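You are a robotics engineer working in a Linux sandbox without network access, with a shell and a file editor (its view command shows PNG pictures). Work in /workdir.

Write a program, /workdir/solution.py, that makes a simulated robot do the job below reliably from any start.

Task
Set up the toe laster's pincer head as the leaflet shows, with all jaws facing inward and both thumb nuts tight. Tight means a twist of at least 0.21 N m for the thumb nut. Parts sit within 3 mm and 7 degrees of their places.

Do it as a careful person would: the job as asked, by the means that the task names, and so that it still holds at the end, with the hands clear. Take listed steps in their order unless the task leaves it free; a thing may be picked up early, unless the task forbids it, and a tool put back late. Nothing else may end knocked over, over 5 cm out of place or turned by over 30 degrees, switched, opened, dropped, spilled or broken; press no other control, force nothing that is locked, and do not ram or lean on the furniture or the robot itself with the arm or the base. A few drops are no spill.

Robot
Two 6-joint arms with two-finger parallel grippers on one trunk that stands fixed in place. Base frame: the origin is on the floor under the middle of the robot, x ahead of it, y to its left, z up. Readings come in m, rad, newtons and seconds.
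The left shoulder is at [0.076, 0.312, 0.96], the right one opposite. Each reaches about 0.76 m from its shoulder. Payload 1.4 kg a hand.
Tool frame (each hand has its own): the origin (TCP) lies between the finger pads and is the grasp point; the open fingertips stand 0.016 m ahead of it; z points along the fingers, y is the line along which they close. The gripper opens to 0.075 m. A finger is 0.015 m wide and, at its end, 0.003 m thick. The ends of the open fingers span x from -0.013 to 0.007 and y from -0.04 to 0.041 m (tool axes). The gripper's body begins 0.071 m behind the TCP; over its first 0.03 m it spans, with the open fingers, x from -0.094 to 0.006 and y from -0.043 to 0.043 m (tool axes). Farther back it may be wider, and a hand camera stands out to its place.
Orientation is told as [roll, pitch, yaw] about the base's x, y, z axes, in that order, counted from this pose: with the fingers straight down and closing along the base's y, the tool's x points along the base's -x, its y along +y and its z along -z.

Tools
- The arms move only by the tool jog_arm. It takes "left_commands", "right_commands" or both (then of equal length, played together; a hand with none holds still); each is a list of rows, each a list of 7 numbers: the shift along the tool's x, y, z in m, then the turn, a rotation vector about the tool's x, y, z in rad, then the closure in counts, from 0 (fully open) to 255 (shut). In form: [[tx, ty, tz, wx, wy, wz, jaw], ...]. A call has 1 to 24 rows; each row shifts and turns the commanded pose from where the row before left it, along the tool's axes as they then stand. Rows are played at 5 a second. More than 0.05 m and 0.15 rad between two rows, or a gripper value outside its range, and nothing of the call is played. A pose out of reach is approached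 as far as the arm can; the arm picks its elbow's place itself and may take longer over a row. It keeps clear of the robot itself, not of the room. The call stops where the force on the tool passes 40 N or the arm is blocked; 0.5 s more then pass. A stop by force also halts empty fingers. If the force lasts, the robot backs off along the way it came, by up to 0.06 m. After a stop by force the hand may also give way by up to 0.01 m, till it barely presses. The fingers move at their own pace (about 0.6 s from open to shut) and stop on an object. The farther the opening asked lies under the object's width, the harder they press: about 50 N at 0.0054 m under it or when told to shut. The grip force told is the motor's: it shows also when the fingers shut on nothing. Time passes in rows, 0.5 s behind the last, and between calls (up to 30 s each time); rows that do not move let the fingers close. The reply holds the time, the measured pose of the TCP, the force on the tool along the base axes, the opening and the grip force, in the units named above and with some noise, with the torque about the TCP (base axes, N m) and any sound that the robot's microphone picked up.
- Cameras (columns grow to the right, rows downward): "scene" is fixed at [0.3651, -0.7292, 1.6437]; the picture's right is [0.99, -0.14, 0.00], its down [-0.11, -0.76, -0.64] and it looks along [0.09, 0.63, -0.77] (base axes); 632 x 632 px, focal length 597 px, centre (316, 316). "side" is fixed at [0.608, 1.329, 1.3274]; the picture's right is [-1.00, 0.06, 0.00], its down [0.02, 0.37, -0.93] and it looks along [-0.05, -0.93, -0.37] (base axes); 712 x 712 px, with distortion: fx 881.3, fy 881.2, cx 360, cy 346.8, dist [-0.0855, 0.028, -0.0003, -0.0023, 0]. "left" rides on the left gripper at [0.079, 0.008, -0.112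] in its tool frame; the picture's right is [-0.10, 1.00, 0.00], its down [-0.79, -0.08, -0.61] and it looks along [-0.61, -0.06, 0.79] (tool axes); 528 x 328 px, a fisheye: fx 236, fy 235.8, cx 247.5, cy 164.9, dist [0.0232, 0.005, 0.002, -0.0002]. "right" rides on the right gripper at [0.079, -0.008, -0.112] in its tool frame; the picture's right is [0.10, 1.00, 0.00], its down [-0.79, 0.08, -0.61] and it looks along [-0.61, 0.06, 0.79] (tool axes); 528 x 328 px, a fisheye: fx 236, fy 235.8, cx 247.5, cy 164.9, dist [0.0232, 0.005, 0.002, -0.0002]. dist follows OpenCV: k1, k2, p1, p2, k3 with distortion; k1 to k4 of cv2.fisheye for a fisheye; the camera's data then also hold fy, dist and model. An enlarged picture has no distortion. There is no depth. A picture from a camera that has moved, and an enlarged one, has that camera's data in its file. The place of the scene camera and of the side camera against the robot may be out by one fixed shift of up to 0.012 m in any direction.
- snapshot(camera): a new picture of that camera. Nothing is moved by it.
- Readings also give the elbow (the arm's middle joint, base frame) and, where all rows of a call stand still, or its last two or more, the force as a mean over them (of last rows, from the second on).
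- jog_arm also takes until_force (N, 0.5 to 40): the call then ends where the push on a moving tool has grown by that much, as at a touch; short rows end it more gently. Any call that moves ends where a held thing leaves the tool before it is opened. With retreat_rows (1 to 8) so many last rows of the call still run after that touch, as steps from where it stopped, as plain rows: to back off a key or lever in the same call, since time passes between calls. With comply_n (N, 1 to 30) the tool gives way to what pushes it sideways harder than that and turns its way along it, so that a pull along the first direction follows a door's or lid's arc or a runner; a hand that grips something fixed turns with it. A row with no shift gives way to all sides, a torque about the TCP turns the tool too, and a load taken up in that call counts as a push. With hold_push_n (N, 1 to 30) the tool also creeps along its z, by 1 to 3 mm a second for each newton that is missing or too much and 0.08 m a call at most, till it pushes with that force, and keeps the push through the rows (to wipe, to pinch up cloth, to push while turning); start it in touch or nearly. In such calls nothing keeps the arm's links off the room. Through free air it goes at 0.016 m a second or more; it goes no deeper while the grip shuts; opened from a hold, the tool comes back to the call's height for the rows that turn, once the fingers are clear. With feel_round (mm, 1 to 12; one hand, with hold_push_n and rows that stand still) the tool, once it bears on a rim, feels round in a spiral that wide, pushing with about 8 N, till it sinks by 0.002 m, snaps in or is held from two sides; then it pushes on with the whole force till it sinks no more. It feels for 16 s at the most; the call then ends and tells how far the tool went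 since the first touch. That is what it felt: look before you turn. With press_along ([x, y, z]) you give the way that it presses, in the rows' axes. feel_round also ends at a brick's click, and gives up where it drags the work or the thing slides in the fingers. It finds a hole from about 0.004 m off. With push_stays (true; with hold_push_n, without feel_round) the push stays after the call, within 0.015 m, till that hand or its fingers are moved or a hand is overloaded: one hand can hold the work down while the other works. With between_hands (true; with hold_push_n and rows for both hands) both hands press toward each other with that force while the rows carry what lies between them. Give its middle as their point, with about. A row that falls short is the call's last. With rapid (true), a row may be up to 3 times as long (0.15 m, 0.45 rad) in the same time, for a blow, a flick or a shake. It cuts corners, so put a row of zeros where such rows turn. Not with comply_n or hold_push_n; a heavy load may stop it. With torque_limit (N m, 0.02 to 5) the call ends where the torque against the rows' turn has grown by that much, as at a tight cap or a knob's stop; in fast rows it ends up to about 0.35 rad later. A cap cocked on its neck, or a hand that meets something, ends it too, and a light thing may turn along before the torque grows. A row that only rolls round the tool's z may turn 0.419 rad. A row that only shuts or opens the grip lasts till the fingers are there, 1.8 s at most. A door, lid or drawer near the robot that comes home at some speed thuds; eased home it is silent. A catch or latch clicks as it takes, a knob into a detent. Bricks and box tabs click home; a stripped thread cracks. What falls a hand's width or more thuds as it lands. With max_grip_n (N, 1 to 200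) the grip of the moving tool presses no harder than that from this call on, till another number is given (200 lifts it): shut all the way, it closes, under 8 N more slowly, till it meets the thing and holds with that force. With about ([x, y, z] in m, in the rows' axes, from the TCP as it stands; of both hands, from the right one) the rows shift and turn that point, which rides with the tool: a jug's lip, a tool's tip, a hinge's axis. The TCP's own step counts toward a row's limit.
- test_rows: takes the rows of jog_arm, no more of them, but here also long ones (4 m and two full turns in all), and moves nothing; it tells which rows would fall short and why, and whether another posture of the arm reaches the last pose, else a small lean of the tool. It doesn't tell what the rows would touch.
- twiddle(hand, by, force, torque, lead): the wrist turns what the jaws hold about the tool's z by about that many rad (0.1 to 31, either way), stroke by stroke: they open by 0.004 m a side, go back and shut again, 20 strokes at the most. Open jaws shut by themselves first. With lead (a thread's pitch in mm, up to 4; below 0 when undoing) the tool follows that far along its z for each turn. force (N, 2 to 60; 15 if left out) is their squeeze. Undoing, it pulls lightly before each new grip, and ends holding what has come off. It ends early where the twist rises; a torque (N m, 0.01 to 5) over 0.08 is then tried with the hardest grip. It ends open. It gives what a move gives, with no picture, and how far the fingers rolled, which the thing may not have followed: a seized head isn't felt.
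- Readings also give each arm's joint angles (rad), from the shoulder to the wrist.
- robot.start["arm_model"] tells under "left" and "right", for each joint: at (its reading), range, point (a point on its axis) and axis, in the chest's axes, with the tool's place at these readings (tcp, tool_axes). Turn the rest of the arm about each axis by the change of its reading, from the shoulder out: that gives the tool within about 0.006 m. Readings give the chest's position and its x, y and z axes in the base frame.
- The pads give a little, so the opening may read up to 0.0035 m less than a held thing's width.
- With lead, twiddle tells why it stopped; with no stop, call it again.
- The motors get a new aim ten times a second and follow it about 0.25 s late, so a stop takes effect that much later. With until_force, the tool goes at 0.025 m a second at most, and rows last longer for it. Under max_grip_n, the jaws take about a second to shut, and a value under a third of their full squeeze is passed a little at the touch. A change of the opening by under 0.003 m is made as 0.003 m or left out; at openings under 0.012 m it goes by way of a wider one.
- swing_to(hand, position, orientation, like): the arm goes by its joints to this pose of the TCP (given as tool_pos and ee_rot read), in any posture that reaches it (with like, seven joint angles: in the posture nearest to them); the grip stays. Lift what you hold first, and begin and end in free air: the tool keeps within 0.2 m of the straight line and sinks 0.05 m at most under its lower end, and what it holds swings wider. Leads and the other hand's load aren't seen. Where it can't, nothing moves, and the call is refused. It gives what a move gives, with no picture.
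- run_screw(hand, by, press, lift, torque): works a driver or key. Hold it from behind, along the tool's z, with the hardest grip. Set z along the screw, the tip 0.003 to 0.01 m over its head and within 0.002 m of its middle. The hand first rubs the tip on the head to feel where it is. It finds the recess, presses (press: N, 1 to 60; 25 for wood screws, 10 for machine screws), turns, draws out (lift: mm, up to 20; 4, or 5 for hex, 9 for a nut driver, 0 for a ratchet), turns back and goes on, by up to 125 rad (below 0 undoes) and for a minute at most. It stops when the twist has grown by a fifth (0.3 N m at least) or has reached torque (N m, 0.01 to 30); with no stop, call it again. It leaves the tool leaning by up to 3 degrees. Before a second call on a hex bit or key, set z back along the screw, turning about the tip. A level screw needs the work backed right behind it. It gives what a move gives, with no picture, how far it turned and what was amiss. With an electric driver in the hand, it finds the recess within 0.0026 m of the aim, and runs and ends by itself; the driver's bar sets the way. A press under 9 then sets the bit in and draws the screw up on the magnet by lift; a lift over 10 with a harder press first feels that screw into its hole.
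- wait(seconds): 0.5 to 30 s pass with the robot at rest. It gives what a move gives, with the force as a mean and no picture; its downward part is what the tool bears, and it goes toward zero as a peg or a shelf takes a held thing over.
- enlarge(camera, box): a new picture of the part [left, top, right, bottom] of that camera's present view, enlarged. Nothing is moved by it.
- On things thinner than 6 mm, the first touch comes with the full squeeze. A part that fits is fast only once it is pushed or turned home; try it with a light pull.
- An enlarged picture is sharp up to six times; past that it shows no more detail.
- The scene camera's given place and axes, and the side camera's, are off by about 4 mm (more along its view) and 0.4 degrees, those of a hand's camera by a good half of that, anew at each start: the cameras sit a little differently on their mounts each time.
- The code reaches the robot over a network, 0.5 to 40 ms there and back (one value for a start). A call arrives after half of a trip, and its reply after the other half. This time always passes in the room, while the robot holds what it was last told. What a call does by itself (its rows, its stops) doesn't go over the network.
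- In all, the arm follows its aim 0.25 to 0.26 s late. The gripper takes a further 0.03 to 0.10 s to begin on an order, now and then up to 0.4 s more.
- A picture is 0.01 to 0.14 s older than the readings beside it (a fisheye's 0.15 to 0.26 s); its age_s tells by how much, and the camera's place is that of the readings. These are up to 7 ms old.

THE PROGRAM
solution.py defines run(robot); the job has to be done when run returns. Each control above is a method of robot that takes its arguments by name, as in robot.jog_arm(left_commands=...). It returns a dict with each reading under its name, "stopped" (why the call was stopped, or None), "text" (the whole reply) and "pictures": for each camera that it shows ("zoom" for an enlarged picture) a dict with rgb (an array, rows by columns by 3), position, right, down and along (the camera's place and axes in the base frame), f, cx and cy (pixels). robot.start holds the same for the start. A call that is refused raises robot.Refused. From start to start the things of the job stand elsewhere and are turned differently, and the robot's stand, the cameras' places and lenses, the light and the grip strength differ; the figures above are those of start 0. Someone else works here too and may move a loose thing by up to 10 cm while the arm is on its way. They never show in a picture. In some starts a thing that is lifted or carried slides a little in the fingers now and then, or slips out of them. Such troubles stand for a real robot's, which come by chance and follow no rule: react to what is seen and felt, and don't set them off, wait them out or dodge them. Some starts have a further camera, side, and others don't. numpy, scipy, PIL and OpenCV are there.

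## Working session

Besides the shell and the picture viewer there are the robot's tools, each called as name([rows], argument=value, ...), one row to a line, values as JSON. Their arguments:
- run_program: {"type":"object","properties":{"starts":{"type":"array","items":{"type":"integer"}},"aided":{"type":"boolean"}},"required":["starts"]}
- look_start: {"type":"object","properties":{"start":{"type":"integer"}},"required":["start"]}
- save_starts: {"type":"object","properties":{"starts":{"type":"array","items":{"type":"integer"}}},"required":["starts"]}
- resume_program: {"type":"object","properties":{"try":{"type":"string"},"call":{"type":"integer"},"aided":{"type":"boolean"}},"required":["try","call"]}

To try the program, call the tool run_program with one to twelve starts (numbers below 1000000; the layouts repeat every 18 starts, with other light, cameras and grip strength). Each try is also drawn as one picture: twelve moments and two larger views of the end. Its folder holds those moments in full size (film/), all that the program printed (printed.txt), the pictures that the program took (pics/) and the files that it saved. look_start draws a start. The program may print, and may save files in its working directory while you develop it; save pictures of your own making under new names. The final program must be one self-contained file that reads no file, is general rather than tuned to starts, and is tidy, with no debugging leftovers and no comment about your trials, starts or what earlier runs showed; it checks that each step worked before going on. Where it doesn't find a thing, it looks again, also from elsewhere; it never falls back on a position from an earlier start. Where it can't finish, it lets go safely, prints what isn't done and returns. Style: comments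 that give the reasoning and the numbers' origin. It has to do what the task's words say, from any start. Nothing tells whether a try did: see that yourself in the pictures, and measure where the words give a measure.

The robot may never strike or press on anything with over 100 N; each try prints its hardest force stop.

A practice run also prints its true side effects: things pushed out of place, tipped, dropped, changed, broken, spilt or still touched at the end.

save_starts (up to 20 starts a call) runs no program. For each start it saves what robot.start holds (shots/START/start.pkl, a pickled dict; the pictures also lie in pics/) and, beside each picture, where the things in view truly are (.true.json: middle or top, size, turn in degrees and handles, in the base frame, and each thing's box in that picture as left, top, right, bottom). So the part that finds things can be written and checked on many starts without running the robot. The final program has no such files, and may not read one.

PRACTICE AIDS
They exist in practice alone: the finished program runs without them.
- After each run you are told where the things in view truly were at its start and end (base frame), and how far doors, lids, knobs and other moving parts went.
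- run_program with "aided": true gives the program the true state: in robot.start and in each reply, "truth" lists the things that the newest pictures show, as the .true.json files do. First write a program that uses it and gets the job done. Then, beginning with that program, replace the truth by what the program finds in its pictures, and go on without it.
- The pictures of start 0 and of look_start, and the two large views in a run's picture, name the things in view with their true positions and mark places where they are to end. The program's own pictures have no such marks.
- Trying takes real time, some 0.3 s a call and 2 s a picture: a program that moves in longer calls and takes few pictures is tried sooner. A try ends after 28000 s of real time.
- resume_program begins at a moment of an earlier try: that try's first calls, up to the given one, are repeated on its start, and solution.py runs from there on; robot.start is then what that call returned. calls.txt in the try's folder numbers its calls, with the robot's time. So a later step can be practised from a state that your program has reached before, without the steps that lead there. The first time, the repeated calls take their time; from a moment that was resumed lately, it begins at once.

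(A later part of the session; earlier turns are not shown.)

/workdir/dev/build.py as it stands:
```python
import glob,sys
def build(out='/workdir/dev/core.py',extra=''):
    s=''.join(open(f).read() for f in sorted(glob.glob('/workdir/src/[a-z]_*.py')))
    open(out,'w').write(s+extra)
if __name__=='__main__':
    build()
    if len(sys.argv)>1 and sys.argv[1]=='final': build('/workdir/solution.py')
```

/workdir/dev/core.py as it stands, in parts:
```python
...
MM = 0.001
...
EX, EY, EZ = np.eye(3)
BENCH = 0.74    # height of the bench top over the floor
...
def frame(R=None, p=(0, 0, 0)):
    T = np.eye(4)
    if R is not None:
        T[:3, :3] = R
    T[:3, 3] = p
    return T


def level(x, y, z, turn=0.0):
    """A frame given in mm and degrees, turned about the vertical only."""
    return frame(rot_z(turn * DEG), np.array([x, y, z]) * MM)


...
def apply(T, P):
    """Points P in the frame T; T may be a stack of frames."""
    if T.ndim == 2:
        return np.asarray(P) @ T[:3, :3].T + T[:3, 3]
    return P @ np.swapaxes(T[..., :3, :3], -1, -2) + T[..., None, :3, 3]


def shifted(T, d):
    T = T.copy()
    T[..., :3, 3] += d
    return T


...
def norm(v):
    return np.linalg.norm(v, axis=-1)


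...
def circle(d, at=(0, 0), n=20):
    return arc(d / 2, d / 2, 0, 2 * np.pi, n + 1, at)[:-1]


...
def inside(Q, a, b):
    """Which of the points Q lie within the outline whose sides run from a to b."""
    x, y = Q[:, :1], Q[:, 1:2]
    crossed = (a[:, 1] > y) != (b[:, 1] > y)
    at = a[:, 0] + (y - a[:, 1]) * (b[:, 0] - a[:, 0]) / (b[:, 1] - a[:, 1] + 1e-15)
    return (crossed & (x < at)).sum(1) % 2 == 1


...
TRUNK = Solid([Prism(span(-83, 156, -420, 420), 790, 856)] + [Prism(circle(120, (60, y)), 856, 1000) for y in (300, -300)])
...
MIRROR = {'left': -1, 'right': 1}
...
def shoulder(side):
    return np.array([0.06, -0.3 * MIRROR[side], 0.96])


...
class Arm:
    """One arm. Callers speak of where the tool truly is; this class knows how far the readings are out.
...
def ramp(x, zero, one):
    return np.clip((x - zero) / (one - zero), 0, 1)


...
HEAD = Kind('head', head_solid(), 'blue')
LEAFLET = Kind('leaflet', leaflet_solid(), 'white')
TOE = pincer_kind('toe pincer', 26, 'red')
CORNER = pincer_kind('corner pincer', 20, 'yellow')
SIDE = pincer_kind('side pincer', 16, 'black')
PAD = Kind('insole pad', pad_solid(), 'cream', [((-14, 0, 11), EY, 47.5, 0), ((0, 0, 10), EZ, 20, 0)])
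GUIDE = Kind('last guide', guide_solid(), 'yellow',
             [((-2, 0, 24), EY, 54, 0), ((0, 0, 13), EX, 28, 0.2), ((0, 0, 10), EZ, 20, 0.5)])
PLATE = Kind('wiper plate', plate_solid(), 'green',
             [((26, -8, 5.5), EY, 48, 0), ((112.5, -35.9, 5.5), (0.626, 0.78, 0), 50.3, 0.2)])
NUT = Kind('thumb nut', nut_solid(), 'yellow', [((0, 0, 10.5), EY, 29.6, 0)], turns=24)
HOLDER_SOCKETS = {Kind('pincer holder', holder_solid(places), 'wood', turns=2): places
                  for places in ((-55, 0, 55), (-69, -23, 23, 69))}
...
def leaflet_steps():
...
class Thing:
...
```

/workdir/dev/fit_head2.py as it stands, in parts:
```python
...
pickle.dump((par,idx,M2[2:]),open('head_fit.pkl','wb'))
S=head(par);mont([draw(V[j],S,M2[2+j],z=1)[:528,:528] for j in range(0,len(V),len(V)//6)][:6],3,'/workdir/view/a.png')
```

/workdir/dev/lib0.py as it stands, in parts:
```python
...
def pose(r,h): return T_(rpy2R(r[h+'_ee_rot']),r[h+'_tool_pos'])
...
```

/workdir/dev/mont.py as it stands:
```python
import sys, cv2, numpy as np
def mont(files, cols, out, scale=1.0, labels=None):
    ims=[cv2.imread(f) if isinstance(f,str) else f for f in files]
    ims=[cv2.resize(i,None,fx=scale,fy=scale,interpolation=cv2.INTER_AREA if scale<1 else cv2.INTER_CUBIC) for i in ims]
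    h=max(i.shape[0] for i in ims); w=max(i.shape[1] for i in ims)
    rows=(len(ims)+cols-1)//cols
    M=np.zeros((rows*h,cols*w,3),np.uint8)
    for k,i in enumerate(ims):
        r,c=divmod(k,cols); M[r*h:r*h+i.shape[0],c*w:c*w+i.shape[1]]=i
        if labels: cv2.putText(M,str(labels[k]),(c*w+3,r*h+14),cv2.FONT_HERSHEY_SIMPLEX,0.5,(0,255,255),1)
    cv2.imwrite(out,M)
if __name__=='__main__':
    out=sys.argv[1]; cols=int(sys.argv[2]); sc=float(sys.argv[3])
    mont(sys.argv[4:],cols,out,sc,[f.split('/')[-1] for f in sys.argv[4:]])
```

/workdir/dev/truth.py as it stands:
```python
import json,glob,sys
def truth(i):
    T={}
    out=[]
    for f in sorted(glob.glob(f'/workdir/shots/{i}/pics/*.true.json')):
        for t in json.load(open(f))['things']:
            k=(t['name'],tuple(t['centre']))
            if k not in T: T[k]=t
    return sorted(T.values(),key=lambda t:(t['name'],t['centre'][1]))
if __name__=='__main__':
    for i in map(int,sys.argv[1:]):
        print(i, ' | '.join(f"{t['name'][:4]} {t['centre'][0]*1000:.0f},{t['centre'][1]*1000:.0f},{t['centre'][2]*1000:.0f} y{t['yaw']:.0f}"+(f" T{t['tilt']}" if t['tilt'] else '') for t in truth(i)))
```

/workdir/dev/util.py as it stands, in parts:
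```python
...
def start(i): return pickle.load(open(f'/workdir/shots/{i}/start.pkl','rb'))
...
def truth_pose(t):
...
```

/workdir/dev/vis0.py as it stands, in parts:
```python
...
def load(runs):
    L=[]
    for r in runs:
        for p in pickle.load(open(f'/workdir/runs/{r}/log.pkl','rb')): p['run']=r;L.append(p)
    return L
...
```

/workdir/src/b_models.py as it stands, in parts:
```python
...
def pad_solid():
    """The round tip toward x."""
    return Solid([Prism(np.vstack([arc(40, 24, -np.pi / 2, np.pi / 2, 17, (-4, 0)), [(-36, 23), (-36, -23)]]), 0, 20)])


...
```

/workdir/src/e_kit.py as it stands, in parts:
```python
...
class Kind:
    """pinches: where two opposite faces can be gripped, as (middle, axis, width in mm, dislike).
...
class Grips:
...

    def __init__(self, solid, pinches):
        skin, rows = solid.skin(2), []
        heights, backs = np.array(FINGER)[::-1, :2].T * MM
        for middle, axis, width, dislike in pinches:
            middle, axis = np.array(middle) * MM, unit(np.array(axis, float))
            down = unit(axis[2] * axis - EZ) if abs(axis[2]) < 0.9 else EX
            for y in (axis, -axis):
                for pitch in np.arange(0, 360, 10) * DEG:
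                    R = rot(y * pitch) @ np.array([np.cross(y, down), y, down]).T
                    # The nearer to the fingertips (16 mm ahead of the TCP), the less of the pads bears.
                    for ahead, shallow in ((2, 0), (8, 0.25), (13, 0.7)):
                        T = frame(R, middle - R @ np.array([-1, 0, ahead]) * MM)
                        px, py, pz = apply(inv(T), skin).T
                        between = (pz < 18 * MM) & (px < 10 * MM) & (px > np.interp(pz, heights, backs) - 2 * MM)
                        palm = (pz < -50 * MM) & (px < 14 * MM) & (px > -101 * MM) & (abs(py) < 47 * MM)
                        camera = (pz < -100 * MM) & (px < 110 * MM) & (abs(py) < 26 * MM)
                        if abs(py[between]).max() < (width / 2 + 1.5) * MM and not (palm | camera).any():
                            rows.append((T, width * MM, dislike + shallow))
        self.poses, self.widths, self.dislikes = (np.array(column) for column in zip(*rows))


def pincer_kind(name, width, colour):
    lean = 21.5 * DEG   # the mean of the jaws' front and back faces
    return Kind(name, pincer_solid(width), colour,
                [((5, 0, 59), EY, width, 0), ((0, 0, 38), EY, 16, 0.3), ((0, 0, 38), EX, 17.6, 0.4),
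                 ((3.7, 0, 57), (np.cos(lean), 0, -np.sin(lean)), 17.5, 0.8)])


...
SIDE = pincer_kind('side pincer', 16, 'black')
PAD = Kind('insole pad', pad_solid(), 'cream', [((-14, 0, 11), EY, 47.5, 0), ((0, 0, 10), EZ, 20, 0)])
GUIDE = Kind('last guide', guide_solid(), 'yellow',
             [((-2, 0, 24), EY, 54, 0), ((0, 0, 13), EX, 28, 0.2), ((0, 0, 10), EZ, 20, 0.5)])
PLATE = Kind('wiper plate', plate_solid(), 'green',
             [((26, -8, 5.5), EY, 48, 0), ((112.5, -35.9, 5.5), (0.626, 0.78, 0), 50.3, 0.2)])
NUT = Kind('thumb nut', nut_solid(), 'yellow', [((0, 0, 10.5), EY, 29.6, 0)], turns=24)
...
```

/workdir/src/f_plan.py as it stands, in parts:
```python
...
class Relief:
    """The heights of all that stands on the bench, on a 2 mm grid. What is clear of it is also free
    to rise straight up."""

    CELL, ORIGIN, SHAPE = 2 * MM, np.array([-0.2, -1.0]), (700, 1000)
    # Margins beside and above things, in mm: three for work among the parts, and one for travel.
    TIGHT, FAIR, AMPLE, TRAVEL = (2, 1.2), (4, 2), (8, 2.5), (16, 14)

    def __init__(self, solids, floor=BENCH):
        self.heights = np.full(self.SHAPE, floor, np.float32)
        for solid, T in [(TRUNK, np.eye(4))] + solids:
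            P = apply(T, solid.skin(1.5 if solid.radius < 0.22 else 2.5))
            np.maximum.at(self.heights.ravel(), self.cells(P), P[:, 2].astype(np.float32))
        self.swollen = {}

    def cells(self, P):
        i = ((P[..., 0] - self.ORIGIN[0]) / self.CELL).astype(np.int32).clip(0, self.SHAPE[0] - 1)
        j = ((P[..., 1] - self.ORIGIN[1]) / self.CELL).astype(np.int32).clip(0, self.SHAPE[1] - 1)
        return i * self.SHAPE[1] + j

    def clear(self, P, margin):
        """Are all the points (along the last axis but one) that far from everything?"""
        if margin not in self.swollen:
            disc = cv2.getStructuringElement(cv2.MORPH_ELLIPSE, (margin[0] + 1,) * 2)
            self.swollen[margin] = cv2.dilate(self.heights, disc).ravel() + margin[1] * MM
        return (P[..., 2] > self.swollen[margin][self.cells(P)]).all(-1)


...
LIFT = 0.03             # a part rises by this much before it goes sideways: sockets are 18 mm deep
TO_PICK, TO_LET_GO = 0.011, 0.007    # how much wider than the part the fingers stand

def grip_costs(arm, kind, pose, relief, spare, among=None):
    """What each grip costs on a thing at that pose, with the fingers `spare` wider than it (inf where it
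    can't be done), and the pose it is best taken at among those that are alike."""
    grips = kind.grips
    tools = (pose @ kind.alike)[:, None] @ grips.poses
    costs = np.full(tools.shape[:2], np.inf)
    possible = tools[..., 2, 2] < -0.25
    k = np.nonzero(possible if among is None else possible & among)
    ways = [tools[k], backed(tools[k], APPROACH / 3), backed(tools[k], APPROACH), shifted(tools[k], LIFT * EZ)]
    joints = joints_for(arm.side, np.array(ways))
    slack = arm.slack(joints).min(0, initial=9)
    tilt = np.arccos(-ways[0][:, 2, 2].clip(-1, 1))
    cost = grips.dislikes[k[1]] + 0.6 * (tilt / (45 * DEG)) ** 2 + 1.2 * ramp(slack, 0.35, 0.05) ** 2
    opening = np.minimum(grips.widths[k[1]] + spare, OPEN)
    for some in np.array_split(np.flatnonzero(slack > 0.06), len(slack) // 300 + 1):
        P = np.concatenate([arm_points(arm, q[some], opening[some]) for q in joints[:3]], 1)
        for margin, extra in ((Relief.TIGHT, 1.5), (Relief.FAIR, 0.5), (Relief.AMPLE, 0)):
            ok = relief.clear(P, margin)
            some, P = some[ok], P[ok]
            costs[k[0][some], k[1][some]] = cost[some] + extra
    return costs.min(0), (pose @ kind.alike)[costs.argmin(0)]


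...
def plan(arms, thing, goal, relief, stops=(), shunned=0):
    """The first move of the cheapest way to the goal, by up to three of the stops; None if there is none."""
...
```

```bash
cd /workdir; cat >> src/f_plan.py <<'E'


def stops_for(thing, relief, ground, goal):
    """Poses on free bench, within the outline `ground`, in which the thing could be put down for a new grip."""
    solid = thing.kind.solid
    grid = np.mgrid[0.2:0.7:0.02, -0.45:0.45:0.02].reshape(2, -1).T
    grid = grid[inside(grid, ground, np.roll(ground, -1, 0))]
    radius = norm((solid.corners - solid.middle)[:, :2]).max()
    taken = relief.heights > BENCH + 2 * MM
    room = cv2.distanceTransform((~taken).astype(np.uint8), cv2.DIST_L2, 3).ravel()[relief.cells(grid)] * relief.CELL
    lying = thing.pose[2, 2] * goal[2, 2] < 0.9
    need = solid.radius if lying else radius
    # Best are spots that both arms reach with ease, and then those on the way to the goal.
    reach = np.array([norm(grid - shoulder(side)[:2]) for side in MIRROR])
    cramped = 0.15 * ramp(room, need + 0.06, need + 0.015) + 9 * (room < need + 0.015)
    spots = []
    for far in [reach.max(0)] * 3 + [abs(r - 0.36) + 0.3 * norm(grid - goal[:2, 3]) for r in reach]:
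        cost = far + cramped + sum(9 * (norm(grid - spot) < 0.06) for spot in spots)
        if cost.min() < 9:
            spots.append(grid[cost.argmin()])
    rests = thing.kind.rests if lying else [max(thing.kind.rests, key=lambda T: T[2, :3] @ goal[2, :3])]
    turns = np.arange(0, 360 / len(thing.kind.alike), 45 if lying else 20)
    poses = [level(0, 0, 0, turn) @ rest for rest in rests for turn in turns]
    return [shifted(T, np.r_[spot - apply(T, solid.middle)[:2], BENCH]) for spot in spots for T in poses]
E
cd dev; python3 build.py; cat >> util.py <<'E'
KINDS={k.name:k for k in (TOE,CORNER,SIDE,PAD,GUIDE,PLATE,NUT,LEAFLET)}
def things_from(tr):
    out=[]
    for t in tr:
        T=truth_pose(t);name=t['name']
        if name=='pincer holder': k=list(HOLDER_SOCKETS)[int(T[1,3]>0)]
        else: k=KINDS[name]
        if 'pincer' in name and name!='pincer holder' and t['tilt']>20:
            T=level(0,0,0,t['yaw'])@k.rests[3];T=shifted(T,np.r_[t['centre'][:2],BENCH])
        out.append(Thing(k,T))
    return out
def layout_truth(i):
    T={}
    for s in (i%18,i%18+18,i%18+36):
        for t in truth(s): T[(t['name'],round(t['centre'][0],2),round(t['centre'][1],2))]=t
    out=[]
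    for t in T.values():
        if not any(o['name']==t['name'] and norm(np.subtract(o['centre'],t['centre']))<0.02 for o in out): out.append(t)
    return out
class FakeRobot:
    def __init__(s,i): s.start=start(i)
E
cat > plan_test.py <<'E'
from util import *
heads=pickle.load(open('heads.pkl','rb'))
for L in map(int,sys.argv[1:]):
    t0=time.time();r=FakeRobot(L);arms=[Arm(r,s) for s in ('left','right')]
    head=frame(None,(*heads[L][:2,3],BENCH));things=things_from(layout_truth(L))+[Thing(HEAD,head)]
    P=np.vstack([apply(t.pose,t.kind.solid.corners)[:,:2] for t in things]);ground=P[ConvexHull(P).vertices]
    line=f'{L} n={len(things)}: '
    for seat in leaflet_steps():
        goal=head@seat.pose;s=''
        for it in range(4):
            cand=[t for t in things if t.kind is seat.kind and not t.seated]
            if seat.kind is PLATE: cand=[t for t in cand if t.pose[2,2]*goal[2,2]>0]
            if not cand: s+='none';break
            rel={t:Relief([(o.kind.solid,o.pose) for o in things if o is not t]) for t in cand}
            ms=[m for t in cand if (m:=plan(arms,t,goal,rel[t]))]
            if not ms or min(m.cost for m in ms)>4.5:
                ms+=[m for t in cand if (m:=plan(arms,t,goal,rel[t],stops_for(t,rel[t],ground,goal)))]
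            if not ms: s+='FAIL';cand[0].pose=goal;cand[0].seated=True;break
            m=min(ms,key=lambda m:m.cost)
            tl=lambda T:np.degrees(np.arccos(-(T@m.grip)[2,2]))
            s+=f"{m.arm.side[0].upper()}{m.cost:.1f}/{tl(m.end):.0f}{'' if abs(m.grip[1,1])>.9 else 'x'}"
            m.thing.pose=m.end
            if m.last: m.thing.seated=True;break
            s+='>'
        line+=f'{seat.kind.name.split()[0][:3]}:{s} '
    print(line,f'{time.time()-t0:.0f}s',flush=True)
E
export OMP_NUM_THREADS=1 OPENBLAS_NUM_THREADS=1; (python3 plan_test.py 0 2 4 6 8 10 12 14 16 > /tmp/a.txt 2>&1 &  python3 plan_test.py 1 3 5 7 9 11 13 15 17 > /tmp/b.txt 2>&1; wait); cat /tmp/a.txt /tmp/b.txt
```

```text
0 n=16: toe:R4.9/10>R1.9/50 cor:R8.4/0>L5.4/45x cor:L7.5/10>R4.5/36x sid:L5.9/53x sid:R3.6/36x sid:L4.8/0>L1.8/40 sid:L3.7/0>R0.7/30 ins:R4.7/30 las:R0.1/10 wip:FAIL wip:FAIL thu:R2.9/40 thu:L5.0/50  8s
2 n=16: toe:R3.8/30>R0.3/20 cor:R4.0/29x cor:L7.5/30>R4.0/29x sid:R0.8/10 sid:R0.8/0 sid:R0.2/10 sid:L3.5/29x ins:L4.7/30 las:R0.3/20 wip:FAIL wip:R4.2/0 thu:L1.6/0 thu:L3.3/40  3s
4 n=16: toe:R0.0/0 cor:R4.0/29x cor:R6.5/24x sid:R0.8/0 sid:R0.9/10 sid:R1.4/30 sid:L1.9/30 ins:FAIL las:R1.1/0x wip:FAIL wip:R4.0/0 thu:R1.1/0 thu:R1.5/0  2s
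6 n=16: toe:R0.1/10 cor:R4.0/29x cor:R5.7/45x sid:R0.8/10 sid:R1.0/20 sid:R1.2/20 sid:R3.5/29x ins:FAIL las:R0.1/10 wip:FAIL wip:R4.2/0 thu:L3.5/20 thu:FAIL  2s
8 n=16: toe:R0.1/10 cor:R4.7/36x cor:L5.3/22x sid:R0.8/10 sid:R0.8/0 sid:R0.4/0 sid:R3.2/29x ins:L7.5/10>R2.5/0 las:R0.7/10 wip:FAIL wip:R4.0/0 thu:L1.2/0 thu:R1.1/0  4s
10 n=16: toe:R3.7/0>R0.7/30 cor:R4.0/29x cor:L7.0/0>R4.0/29x sid:R2.0/30 sid:R3.2/29x sid:L3.7/0>L0.7/30 sid:L3.6/36x ins:FAIL las:L0.8/20 wip:FAIL wip:FAIL thu:R2.4/30 thu:FAIL  3s
12 n=16: toe:R0.4/10 cor:R4.3/22x cor:L4.3/29x sid:R0.8/10 sid:R0.8/0 sid:R0.3/10 sid:L1.8/30 ins:L7.4/30>R2.5/0 las:R0.1/0 wip:FAIL wip:R4.0/0 thu:L1.2/0 thu:R1.1/0  2s
14 n=16: toe:R0.5/0 cor:R3.9/24x cor:L5.9/0>R2.9/10 sid:R0.8/0 sid:R0.6/0 sid:R0.0/0 sid:R0.4/10 ins:FAIL las:R0.0/0 wip:L4.7/0 wip:R4.0/0 thu:R2.1/20 thu:R2.3/10  3s
16 n=16: toe:R3.2/29x cor:R4.0/29x cor:L3.7/22x sid:L1.1/0 sid:R1.0/0 sid:L3.6/36x sid:L1.4/30 ins:L4.3/10 las:R0.3/20 wip:FAIL wip:FAIL thu:L1.1/0 thu:R4.9/50  2s
1 n=16: toe:R0.1/10 cor:L3.1/10 cor:R6.0/10 sid:L1.0/0 sid:R1.5/0 sid:L3.3/0>L0.3/20 sid:L0.1/0 ins:L2.5/0 las:R1.1/0x wip:L3.4/0 wip:R4.0/0 thu:L1.8/0 thu:R1.1/0  4s
3 n=17: toe:R0.1/0 cor:R4.3/24x cor:L6.4/24x sid:R0.8/0 sid:R0.6/0 sid:R0.0/0 sid:R3.5/20>R0.3/20 ins:L4.3/20 las:R0.0/0 wip:L8.5/0>L3.1/0 wip:R4.0/0 thu:R1.1/0 thu:L2.4/30  3s
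5 n=17: toe:R0.1/10 cor:R3.8/24x cor:L4.0/29x sid:R0.8/10 sid:L1.0/20 sid:L3.0/0>R0.0/0 sid:L3.1/10>L0.1/10 ins:L6.1/0>L2.6/10 las:R1.1/0x wip:L3.3/0 wip:R4.0/0 thu:L1.1/0 thu:R1.1/0  4s
7 n=16: toe:R3.3/20>R0.1/10 cor:R3.8/24x cor:FAIL sid:R0.8/10 sid:R0.8/0 sid:R0.2/0 sid:R1.7/20 ins:L9.9/30>L4.3/20 las:R5.4/20x>R0.0/0 wip:FAIL wip:R4.0/0 thu:L1.2/0 thu:R4.1/30  3s
9 n=16: toe:R0.1/0 cor:R3.7/22x cor:R4.4/36x sid:R0.8/0 sid:R0.8/0 sid:R0.5/0 sid:R3.5/29x ins:L6.6/0>L2.6/10 las:R3.5/30>R0.0/0 wip:L3.2/0 wip:R4.0/0x thu:L1.1/0 thu:R1.1/0  2s
11 n=16: toe:R0.1/10 cor:R3.9/24x cor:L4.3/22x sid:R0.8/10 sid:R0.8/0 sid:R0.7/10 sid:L3.8/10>L0.7/10 ins:L6.3/0>L2.8/0 las:R0.6/0 wip:L8.4/0>L3.0/0 wip:R4.0/0 thu:R1.4/0 thu:R2.1/20  3s
13 n=16: toe:FAIL cor:R3.7/22x cor:L3.7/22x sid:R0.8/0 sid:R0.8/0 sid:R0.0/0 sid:L0.8/10 ins:L3.1/0 las:R0.2/10 wip:L8.8/0x>L3.0/0 wip:R4.0/0 thu:R1.3/0 thu:FAIL  2s
15 n=16: toe:L0.8/30 cor:L4.2/10 cor:R3.0/10 sid:R0.8/10 sid:L0.8/10 sid:L3.7/29x sid:L0.1/10 ins:L6.0/0>L2.5/0 las:R1.1/0x wip:L4.7/10 wip:R4.0/0 thu:L2.0/20 thu:FAIL  3s
17 n=16: toe:R4.2/40>R0.1/10 cor:R4.4/36x cor:L7.4/0>R4.4/36x sid:R0.8/10 sid:R0.8/10 sid:R0.7/10 sid:R3.0/24x ins:FAIL las:R1.2/10 wip:FAIL wip:FAIL thu:R1.3/0 thu:R2.0/0  2s
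```

```bash
cd /workdir; python3 - <<'E'
s=open('src/e_kit.py').read()
s=s.replace('''                    # The nearer to the fingertips (16 mm ahead of the TCP), the less of the pads bears.
                    for ahead, shallow in ((2, 0), (8, 0.25), (13, 0.7)):
                        T = frame(R, middle - R @ np.array([-1, 0, ahead]) * MM)
''','''                    for across, ahead, shallow in spots:
                        T = frame(R, middle - R @ np.array([across, 0, ahead]) * MM)
''')
s=s.replace('''    def __init__(self, solid, pinches):
        skin, rows''','''    def __init__(self, solid, pinches):
        # Where on the pads (tool x and z) the pinch lies. The nearer to their end at z = 16 mm, the less
        # of them bears; only their very corners reach a flat thing on the bench at a slant.
        spots = [(-1, 2, 0), (-1, 8, 0.25), (0.5, 13, 0.7)]
        if np.ptp(solid.corners[:, 2]) < 18 * MM:
            spots += [(4.5, 14, 0.9), (-3.5, 14, 0.9)]
        skin, rows''')
s=s.replace("[((5, 0, 59), EY, width, 0), ((0, 0, 38), EY, 16, 0.3)","[((5, 0, 59), EY, width, 0), ((-1, 0, 59), EY, width, 0.3), ((0, 0, 38), EY, 16, 0.3)")
s=s.replace(''' ((0, 0, 38), EY, 16, 0.3), ((0, 0, 38), EX, 17.6, 0.4),
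                 ((3.7, 0, 57), (np.cos(lean), 0, -np.sin(lean)), 17.5, 0.8)])''',''' ((0, 0, 38), EY, 16, 0.3),
                 ((0, 0, 38), EX, 17.6, 0.4), ((3.7, 0, 57), (np.cos(lean), 0, -np.sin(lean)), 17.5, 0.8)])''')
s=s.replace("""PAD = Kind('insole pad', pad_solid(), 'cream', [((-14, 0, 11), EY, 47.5, 0), ((0, 0, 10), EZ, 20, 0)])""",
"""PAD = Kind('insole pad', pad_solid(), 'cream',
           [((-12, 0, 10), EY, 47.5, 0), ((-12, 0, 14), EY, 47.5, 0.2), ((0, 0, 10), EZ, 20, 0)])""")
s=s.replace("((26, -8, 5.5), EY, 48, 0), ((112.5, -35.9, 5.5)","((26, -8, 5), EY, 48, 0), ((112.5, -35.9, 5)")
open('src/e_kit.py','w').write(s)
s=open('src/f_plan.py').read()
s=s.replace('''    # Margins beside and above things, in mm: three for work among the parts, and one for travel.
    TIGHT, FAIR, AMPLE, TRAVEL = (2, 1.2), (4, 2), (8, 2.5), (16, 14)''','''    # Margins beside and above things, in mm: four for work among the parts, and one for travel.
    BARE, TIGHT, FAIR, AMPLE, TRAVEL = (0, 1.4), (2, 1.4), (4, 1.4), (8, 1.4), (16, 14)''')
s=s.replace("((Relief.TIGHT, 1.5), (Relief.FAIR, 0.5), (Relief.AMPLE, 0))","((Relief.BARE, 3), (Relief.TIGHT, 1.2), (Relief.FAIR, 0.4), (Relief.AMPLE, 0))")
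s=s.replace("0.011, 0.007 ","0.011, 0.006 ")
open('src/f_plan.py','w').write(s)
s=open('dev/plan_test.py').read()
s=s.replace("s+='FAIL';","s+='FAIL'+str([[int(np.isfinite(grip_costs(a,seat.kind,p,rel[cand[0]],sp)[0]).sum()) for a in arms] for p,sp in ((cand[0].pose,TO_PICK),(goal,TO_LET_GO))]).replace(' ','');")
open('dev/plan_test.py','w').write(s)
E
cd dev; python3 build.py; export OMP_NUM_THREADS=1 OPENBLAS_NUM_THREADS=1; (python3 plan_test.py 0 2 4 6 8 10 12 14 16 > /tmp/a.txt 2>&1 &  python3 plan_test.py 1 3 5 7 9 11 13 15 17 > /tmp/b.txt 2>&1; wait); cat /tmp/a.txt /tmp/b.txt | sed 's/sid://g;s/cor://g;s/toe://'
```

```text
0 n=16: R4.9/10>R1.9/50 R7.4/53x L7.4/10>R4.3/36x L5.9/53x R3.6/36x L4.8/0>L1.8/40 L3.7/0>R0.7/30 ins:R4.7/30 las:R0.1/10 wip:FAIL[[0,0],[11,1]] wip:R2.9/30 thu:R2.9/40 thu:L5.1/50  22s
2 n=16: R3.8/30>R0.3/20 R3.6/24x L6.9/30>R3.4/10 R0.7/10 R0.6/0 R0.2/10 L3.5/29x ins:L4.2/30 las:R0.3/20 wip:L2.5/20 wip:R1.9/0 thu:L1.3/10 thu:L3.5/40  6s
4 n=16: R0.0/0 R1.4/0 R4.4/0>R1.4/10 R0.6/0 R0.7/10 R1.3/30 L1.7/30 ins:FAIL[[0,0],[21,34]] las:R1.1/0x wip:L2.5/20 wip:R1.8/0 thu:R0.6/0 thu:R0.9/10  7s
6 n=16: R0.1/10 R2.7/10 R5.2/45x R0.7/10 R0.9/20 R1.1/20 R3.5/29x ins:FAIL[[0,0],[12,41]] las:R0.1/10 wip:FAIL[[0,0],[16,30]] wip:R2.0/0 thu:L2.9/20 thu:FAIL[[0,0],[8,90]]  6s
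8 n=16: R0.1/10 R4.2/36x L4.5/0>R1.5/0 R0.7/10 R0.6/0 R0.1/10 R3.2/29x ins:L6.6/30>R1.7/0 las:R0.7/10 wip:L6.7/0>L2.3/10 wip:R1.8/0 thu:L0.7/0 thu:R0.6/0  9s
10 n=16: R3.7/0>R0.7/30 R3.8/29x L6.9/0>R3.8/29x R1.3/30 R3.2/29x L3.7/0>L0.7/30 L3.6/36x ins:FAIL[[0,0],[11,28]] las:L0.7/20 wip:L10.2/30x>L4.0/40x wip:R2.3/10 thu:R2.4/30 thu:FAIL[[0,0],[12,88]]  12s
12 n=16: R0.4/10 R4.2/22x L4.1/29x R0.7/10 R0.6/0 R0.3/10 L1.6/30 ins:R3.6/20 las:R0.1/0 wip:L2.3/10 wip:R1.8/0 thu:L0.7/0 thu:R0.6/0  5s
14 n=16: R0.5/0 R3.7/24x L4.4/0>R1.4/0 R0.6/0 R0.6/0 R0.0/0 R0.4/10 ins:FAIL[[0,0],[16,36]] las:R0.0/0 wip:L2.3/10 wip:R1.8/0 thu:L0.9/20 thu:R1.3/20  8s
16 n=16: R3.2/29x L4.3/36x R6.6/0>L3.6/22x L0.9/0 R0.8/0 R2.5/40 L0.9/20 ins:L2.2/10 las:R0.3/20 wip:L7.8/20x>L2.3/10 wip:R2.3/10 thu:L0.6/0 thu:R3.6/50  7s
1 n=16: R0.1/10 L1.4/0 R3.9/10 L1.0/0 R1.3/0 L3.0/0>L0.0/0 L0.1/0 ins:L1.7/0 las:R1.1/0x wip:L2.1/0 wip:R1.8/0 thu:R1.1/20 thu:L2.2/20  11s
3 n=17: R0.1/0 R4.2/24x L4.4/0>R1.4/0 R0.6/0 R0.6/0 R0.0/0 R3.2/20>R0.0/0 ins:L3.1/20 las:R0.0/0 wip:L6.3/0>L1.9/0 wip:R1.8/0 thu:R0.6/0 thu:L2.4/30  11s
5 n=17: R0.1/10 L2.9/10 R4.0/20 R0.7/10 L0.9/20 L3.0/0>R0.0/0 L3.1/10>L0.1/10 ins:L5.3/0>L1.8/10 las:R1.1/0x wip:L2.1/0 wip:R1.8/0 thu:L0.6/0 thu:R0.7/10  13s
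7 n=16: R3.3/20>R0.1/10 R3.7/24x FAIL[[0,0],[15,25]] R0.7/10 R0.6/0 R0.1/10 R1.0/20 ins:L8.3/30>L3.2/20 las:R5.0/40x>R0.1/10 wip:L6.7/0>L2.3/10 wip:R1.8/0 thu:L1.1/0 thu:R3.8/40  9s
9 n=16: R0.1/0 R3.6/22x L4.0/24x R0.6/0 R0.6/0 R0.1/10 L3.3/24x ins:L5.7/0>L1.8/10 las:R3.5/30>R0.0/0 wip:L1.9/0 wip:R1.8/0 thu:L0.6/0 thu:R0.6/0  7s
11 n=16: R0.1/10 R3.1/24x L4.0/22x R0.7/10 R0.7/0 R0.1/10 L3.1/10>L0.1/10 ins:L5.3/0>L1.8/10 las:R0.6/0 wip:L6.2/0>L1.8/0 wip:R1.8/0 thu:R0.8/10 thu:R1.3/10  9s
13 n=16: FAIL[[0,0],[35,47]] L2.8/0 L3.6/22x R0.7/0 R0.6/0 R0.0/0 L0.7/10 ins:L2.3/0 las:R0.2/10 wip:L2.9/10x wip:R1.8/0 thu:R1.2/10 thu:L9.6/10>R0.8/10  10s
15 n=16: L0.8/30 L1.4/10 R1.4/0 R0.7/10 L0.7/10 L3.7/29x L0.1/10 ins:L5.9/0>L2.4/0 las:R1.1/0x wip:L3.0/10 wip:R1.8/0 thu:L1.4/10 thu:FAIL[[0,0],[82,88]]  9s
17 n=16: R4.2/40>R0.1/10 R4.2/36x L5.5/0>R2.5/0 R0.7/10 R0.7/10 R0.1/10 R3.0/24x ins:FAIL[[0,0],[8,42]] las:R1.2/10 wip:L3.4/40 wip:R2.3/10 thu:R0.7/10 thu:R0.8/10  8s
```

```bash
cd /workdir/dev; cat > topview.py <<'E'
from util import *
def topview(things,title='',extra=()):
    img=np.full((420,600,3),235,np.uint8);S=450
    f=lambda P:np.c_[300-P[:,1]*S,400-P[:,0]*S]
    cols={'red':(0,0,255),'yellow':(0,170,220),'green':(0,130,0),'cream':(170,170,170),'wood':(90,140,190),'black':(0,0,0),'white':(200,150,200),'blue':(220,120,0)}
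    for solid,T,c in [(TRUNK,np.eye(4),(90,90,90))]+[(t.kind.solid,t.pose,cols[t.kind.colour]) for t in things if t.pose is not None]:
        for p in solid.prisms:
            uv=f(apply(T,p.corners));uv=cv2.convexHull((uv*16).astype(np.int32)) if p.convex or solid is LEAFLET.solid else (uv[:len(uv)//2]*16).astype(np.int32)
            cv2.polylines(img,[uv],True,c,1,cv2.LINE_AA,4)
    for y in (.3,-.3): cv2.circle(img,tuple(f(np.array([[.06,y]]))[0].astype(int).tolist()),int(.53*S),(180,180,180),1)
    cv2.putText(img,str(title),(5,20),0,.7,(0,0,0),2);return img
if __name__=='__main__':
    heads=pickle.load(open('heads.pkl','rb'))
    mont([topview(things_from(layout_truth(L))+[Thing(HEAD,heads[L])],L) for L in map(int,sys.argv[1:])],3,'/workdir/view/a.png')
E
python3 topview.py 0 4 6 10 14 15 17 7 13
```

```text
(no output)
```

View /workdir/view/a.png

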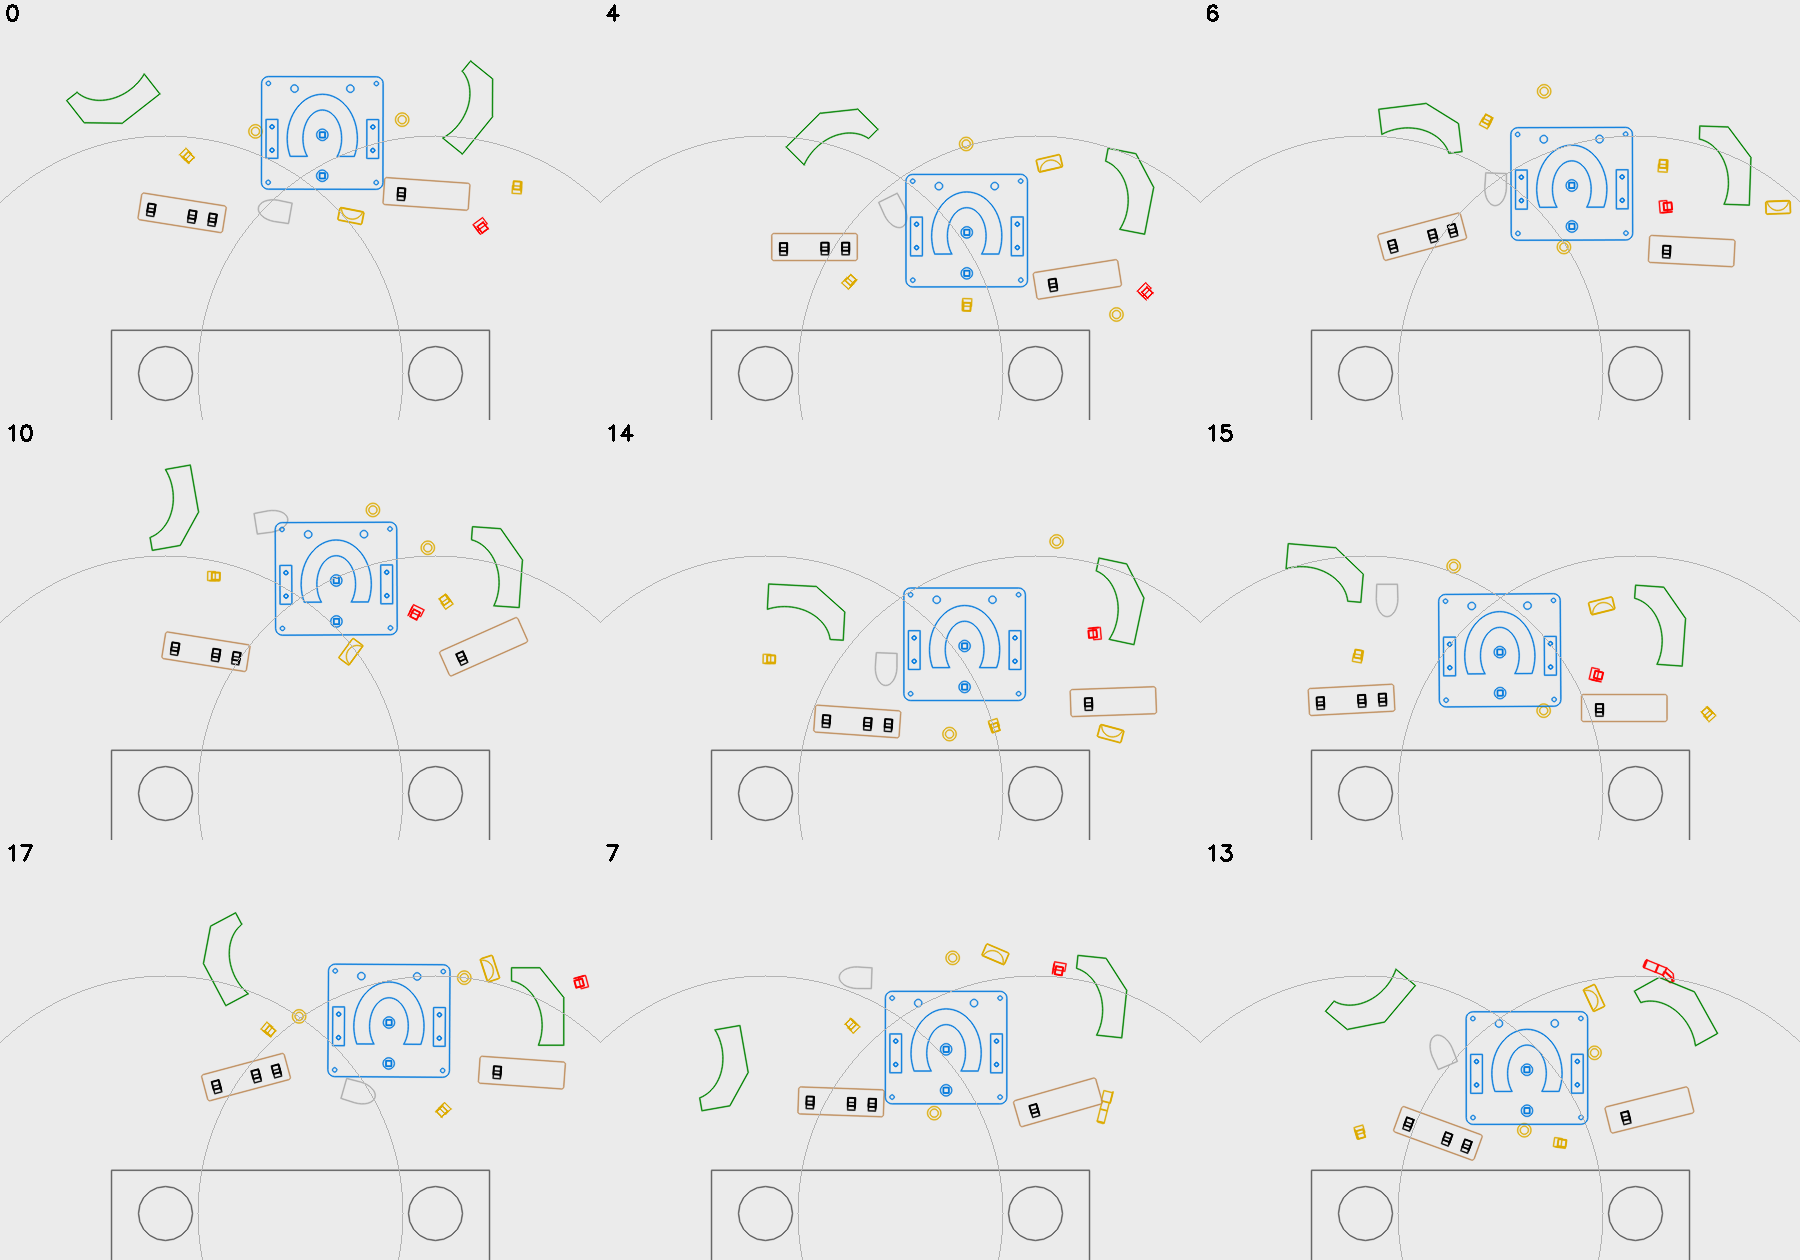

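```bash
cd /workdir/dev; python3 - <<'E'
from util import *
heads=pickle.load(open('heads.pkl','rb'))
for L in range(18):
    s=''
    for t in layout_truth(L):
        if t['name'] in('leaflet','pincer holder'): continue
        c=np.array(t['centre']);d=min(norm(c[:2]-shoulder(a)[:2]) for a in MIRROR)
        rel=c[:2]-heads[L][:2,3]
        if d>0.57 or (abs(rel)<[.145,.155]).all() or (t['foot_top_z'][0]>0.741 and t['name']!='side pincer'): s+=f" | {t['name'][:6]} d{d*1000:.0f} rel{rel[0]*1000:.0f},{rel[1]*1000:.0f} z{t['foot_top_z'][0]}"
    print(L,heads[L][:2,3],heads[L+18][:2,3],s)
E
```

```text
0 [ 0.595 -0.048] [ 0.583 -0.054]  | thumb  d574 rel3,148 z0.74 | wiper  d595 rel56,-321 z0.74 | wiper  d625 rel79,464 z0.74
1 [0.393 0.012] [0.375 0.006]  | thumb  d366 rel6,151 z0.74
2 [ 0.478 -0.097] [ 0.486 -0.103]  | corner d585 rel124,177 z0.74 | thumb  d641 rel191,198 z0.74
3 [ 0.377 -0.096] [ 0.388 -0.104] 
4 [ 0.377 -0.147] [ 0.389 -0.149] 
5 [ 0.386 -0.04 ] [ 0.391 -0.06 ] 
6 [ 0.481 -0.158] [ 0.491 -0.149]  | corner d621 rel139,190 z0.74 | thumb  d323 rel-140,17 z0.74 | thumb  d659 rel206,61 z0.74
7 [ 0.429 -0.101] [ 0.438 -0.102]  | last g d583 rel207,-110 z0.74 | thumb  d597 rel199,-15 z0.74
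8 [ 0.448 -0.089] [ 0.438 -0.105] 
9 [ 0.389 -0.089] [ 0.387 -0.094]  | last g d583 rel253,-184 z0.74
10 [ 0.537 -0.079] [ 0.535 -0.1  ]  | insole d649 rel128,143 z0.74 | thumb  d645 rel153,-82 z0.74 | wiper  d635 rel158,366 z0.74
11 [ 0.38  -0.051] [ 0.382 -0.048]  | toe pi d236 rel-142,-94 z0.74
12 [ 0.436 -0.097] [ 0.44  -0.092] 
13 [ 0.383 -0.059] [ 0.383 -0.047]  | thumb  d368 rel34,-150 z0.74 | thumb  d309 rel-138,6 z0.74
14 [ 0.392 -0.143] [ 0.382 -0.15 ] 
15 [0.378 0.002] [0.389 0.004]  | thumb  d275 rel-134,-98 z0.74
16 [ 0.488 -0.003] [0.481 0.006]  | thumb  d673 rel230,-157 z0.74
17 [ 0.488 -0.197] [ 0.482 -0.205]  | toe pi d607 rel85,-427 z0.74 | wiper  d583 rel137,352 z0.74
```

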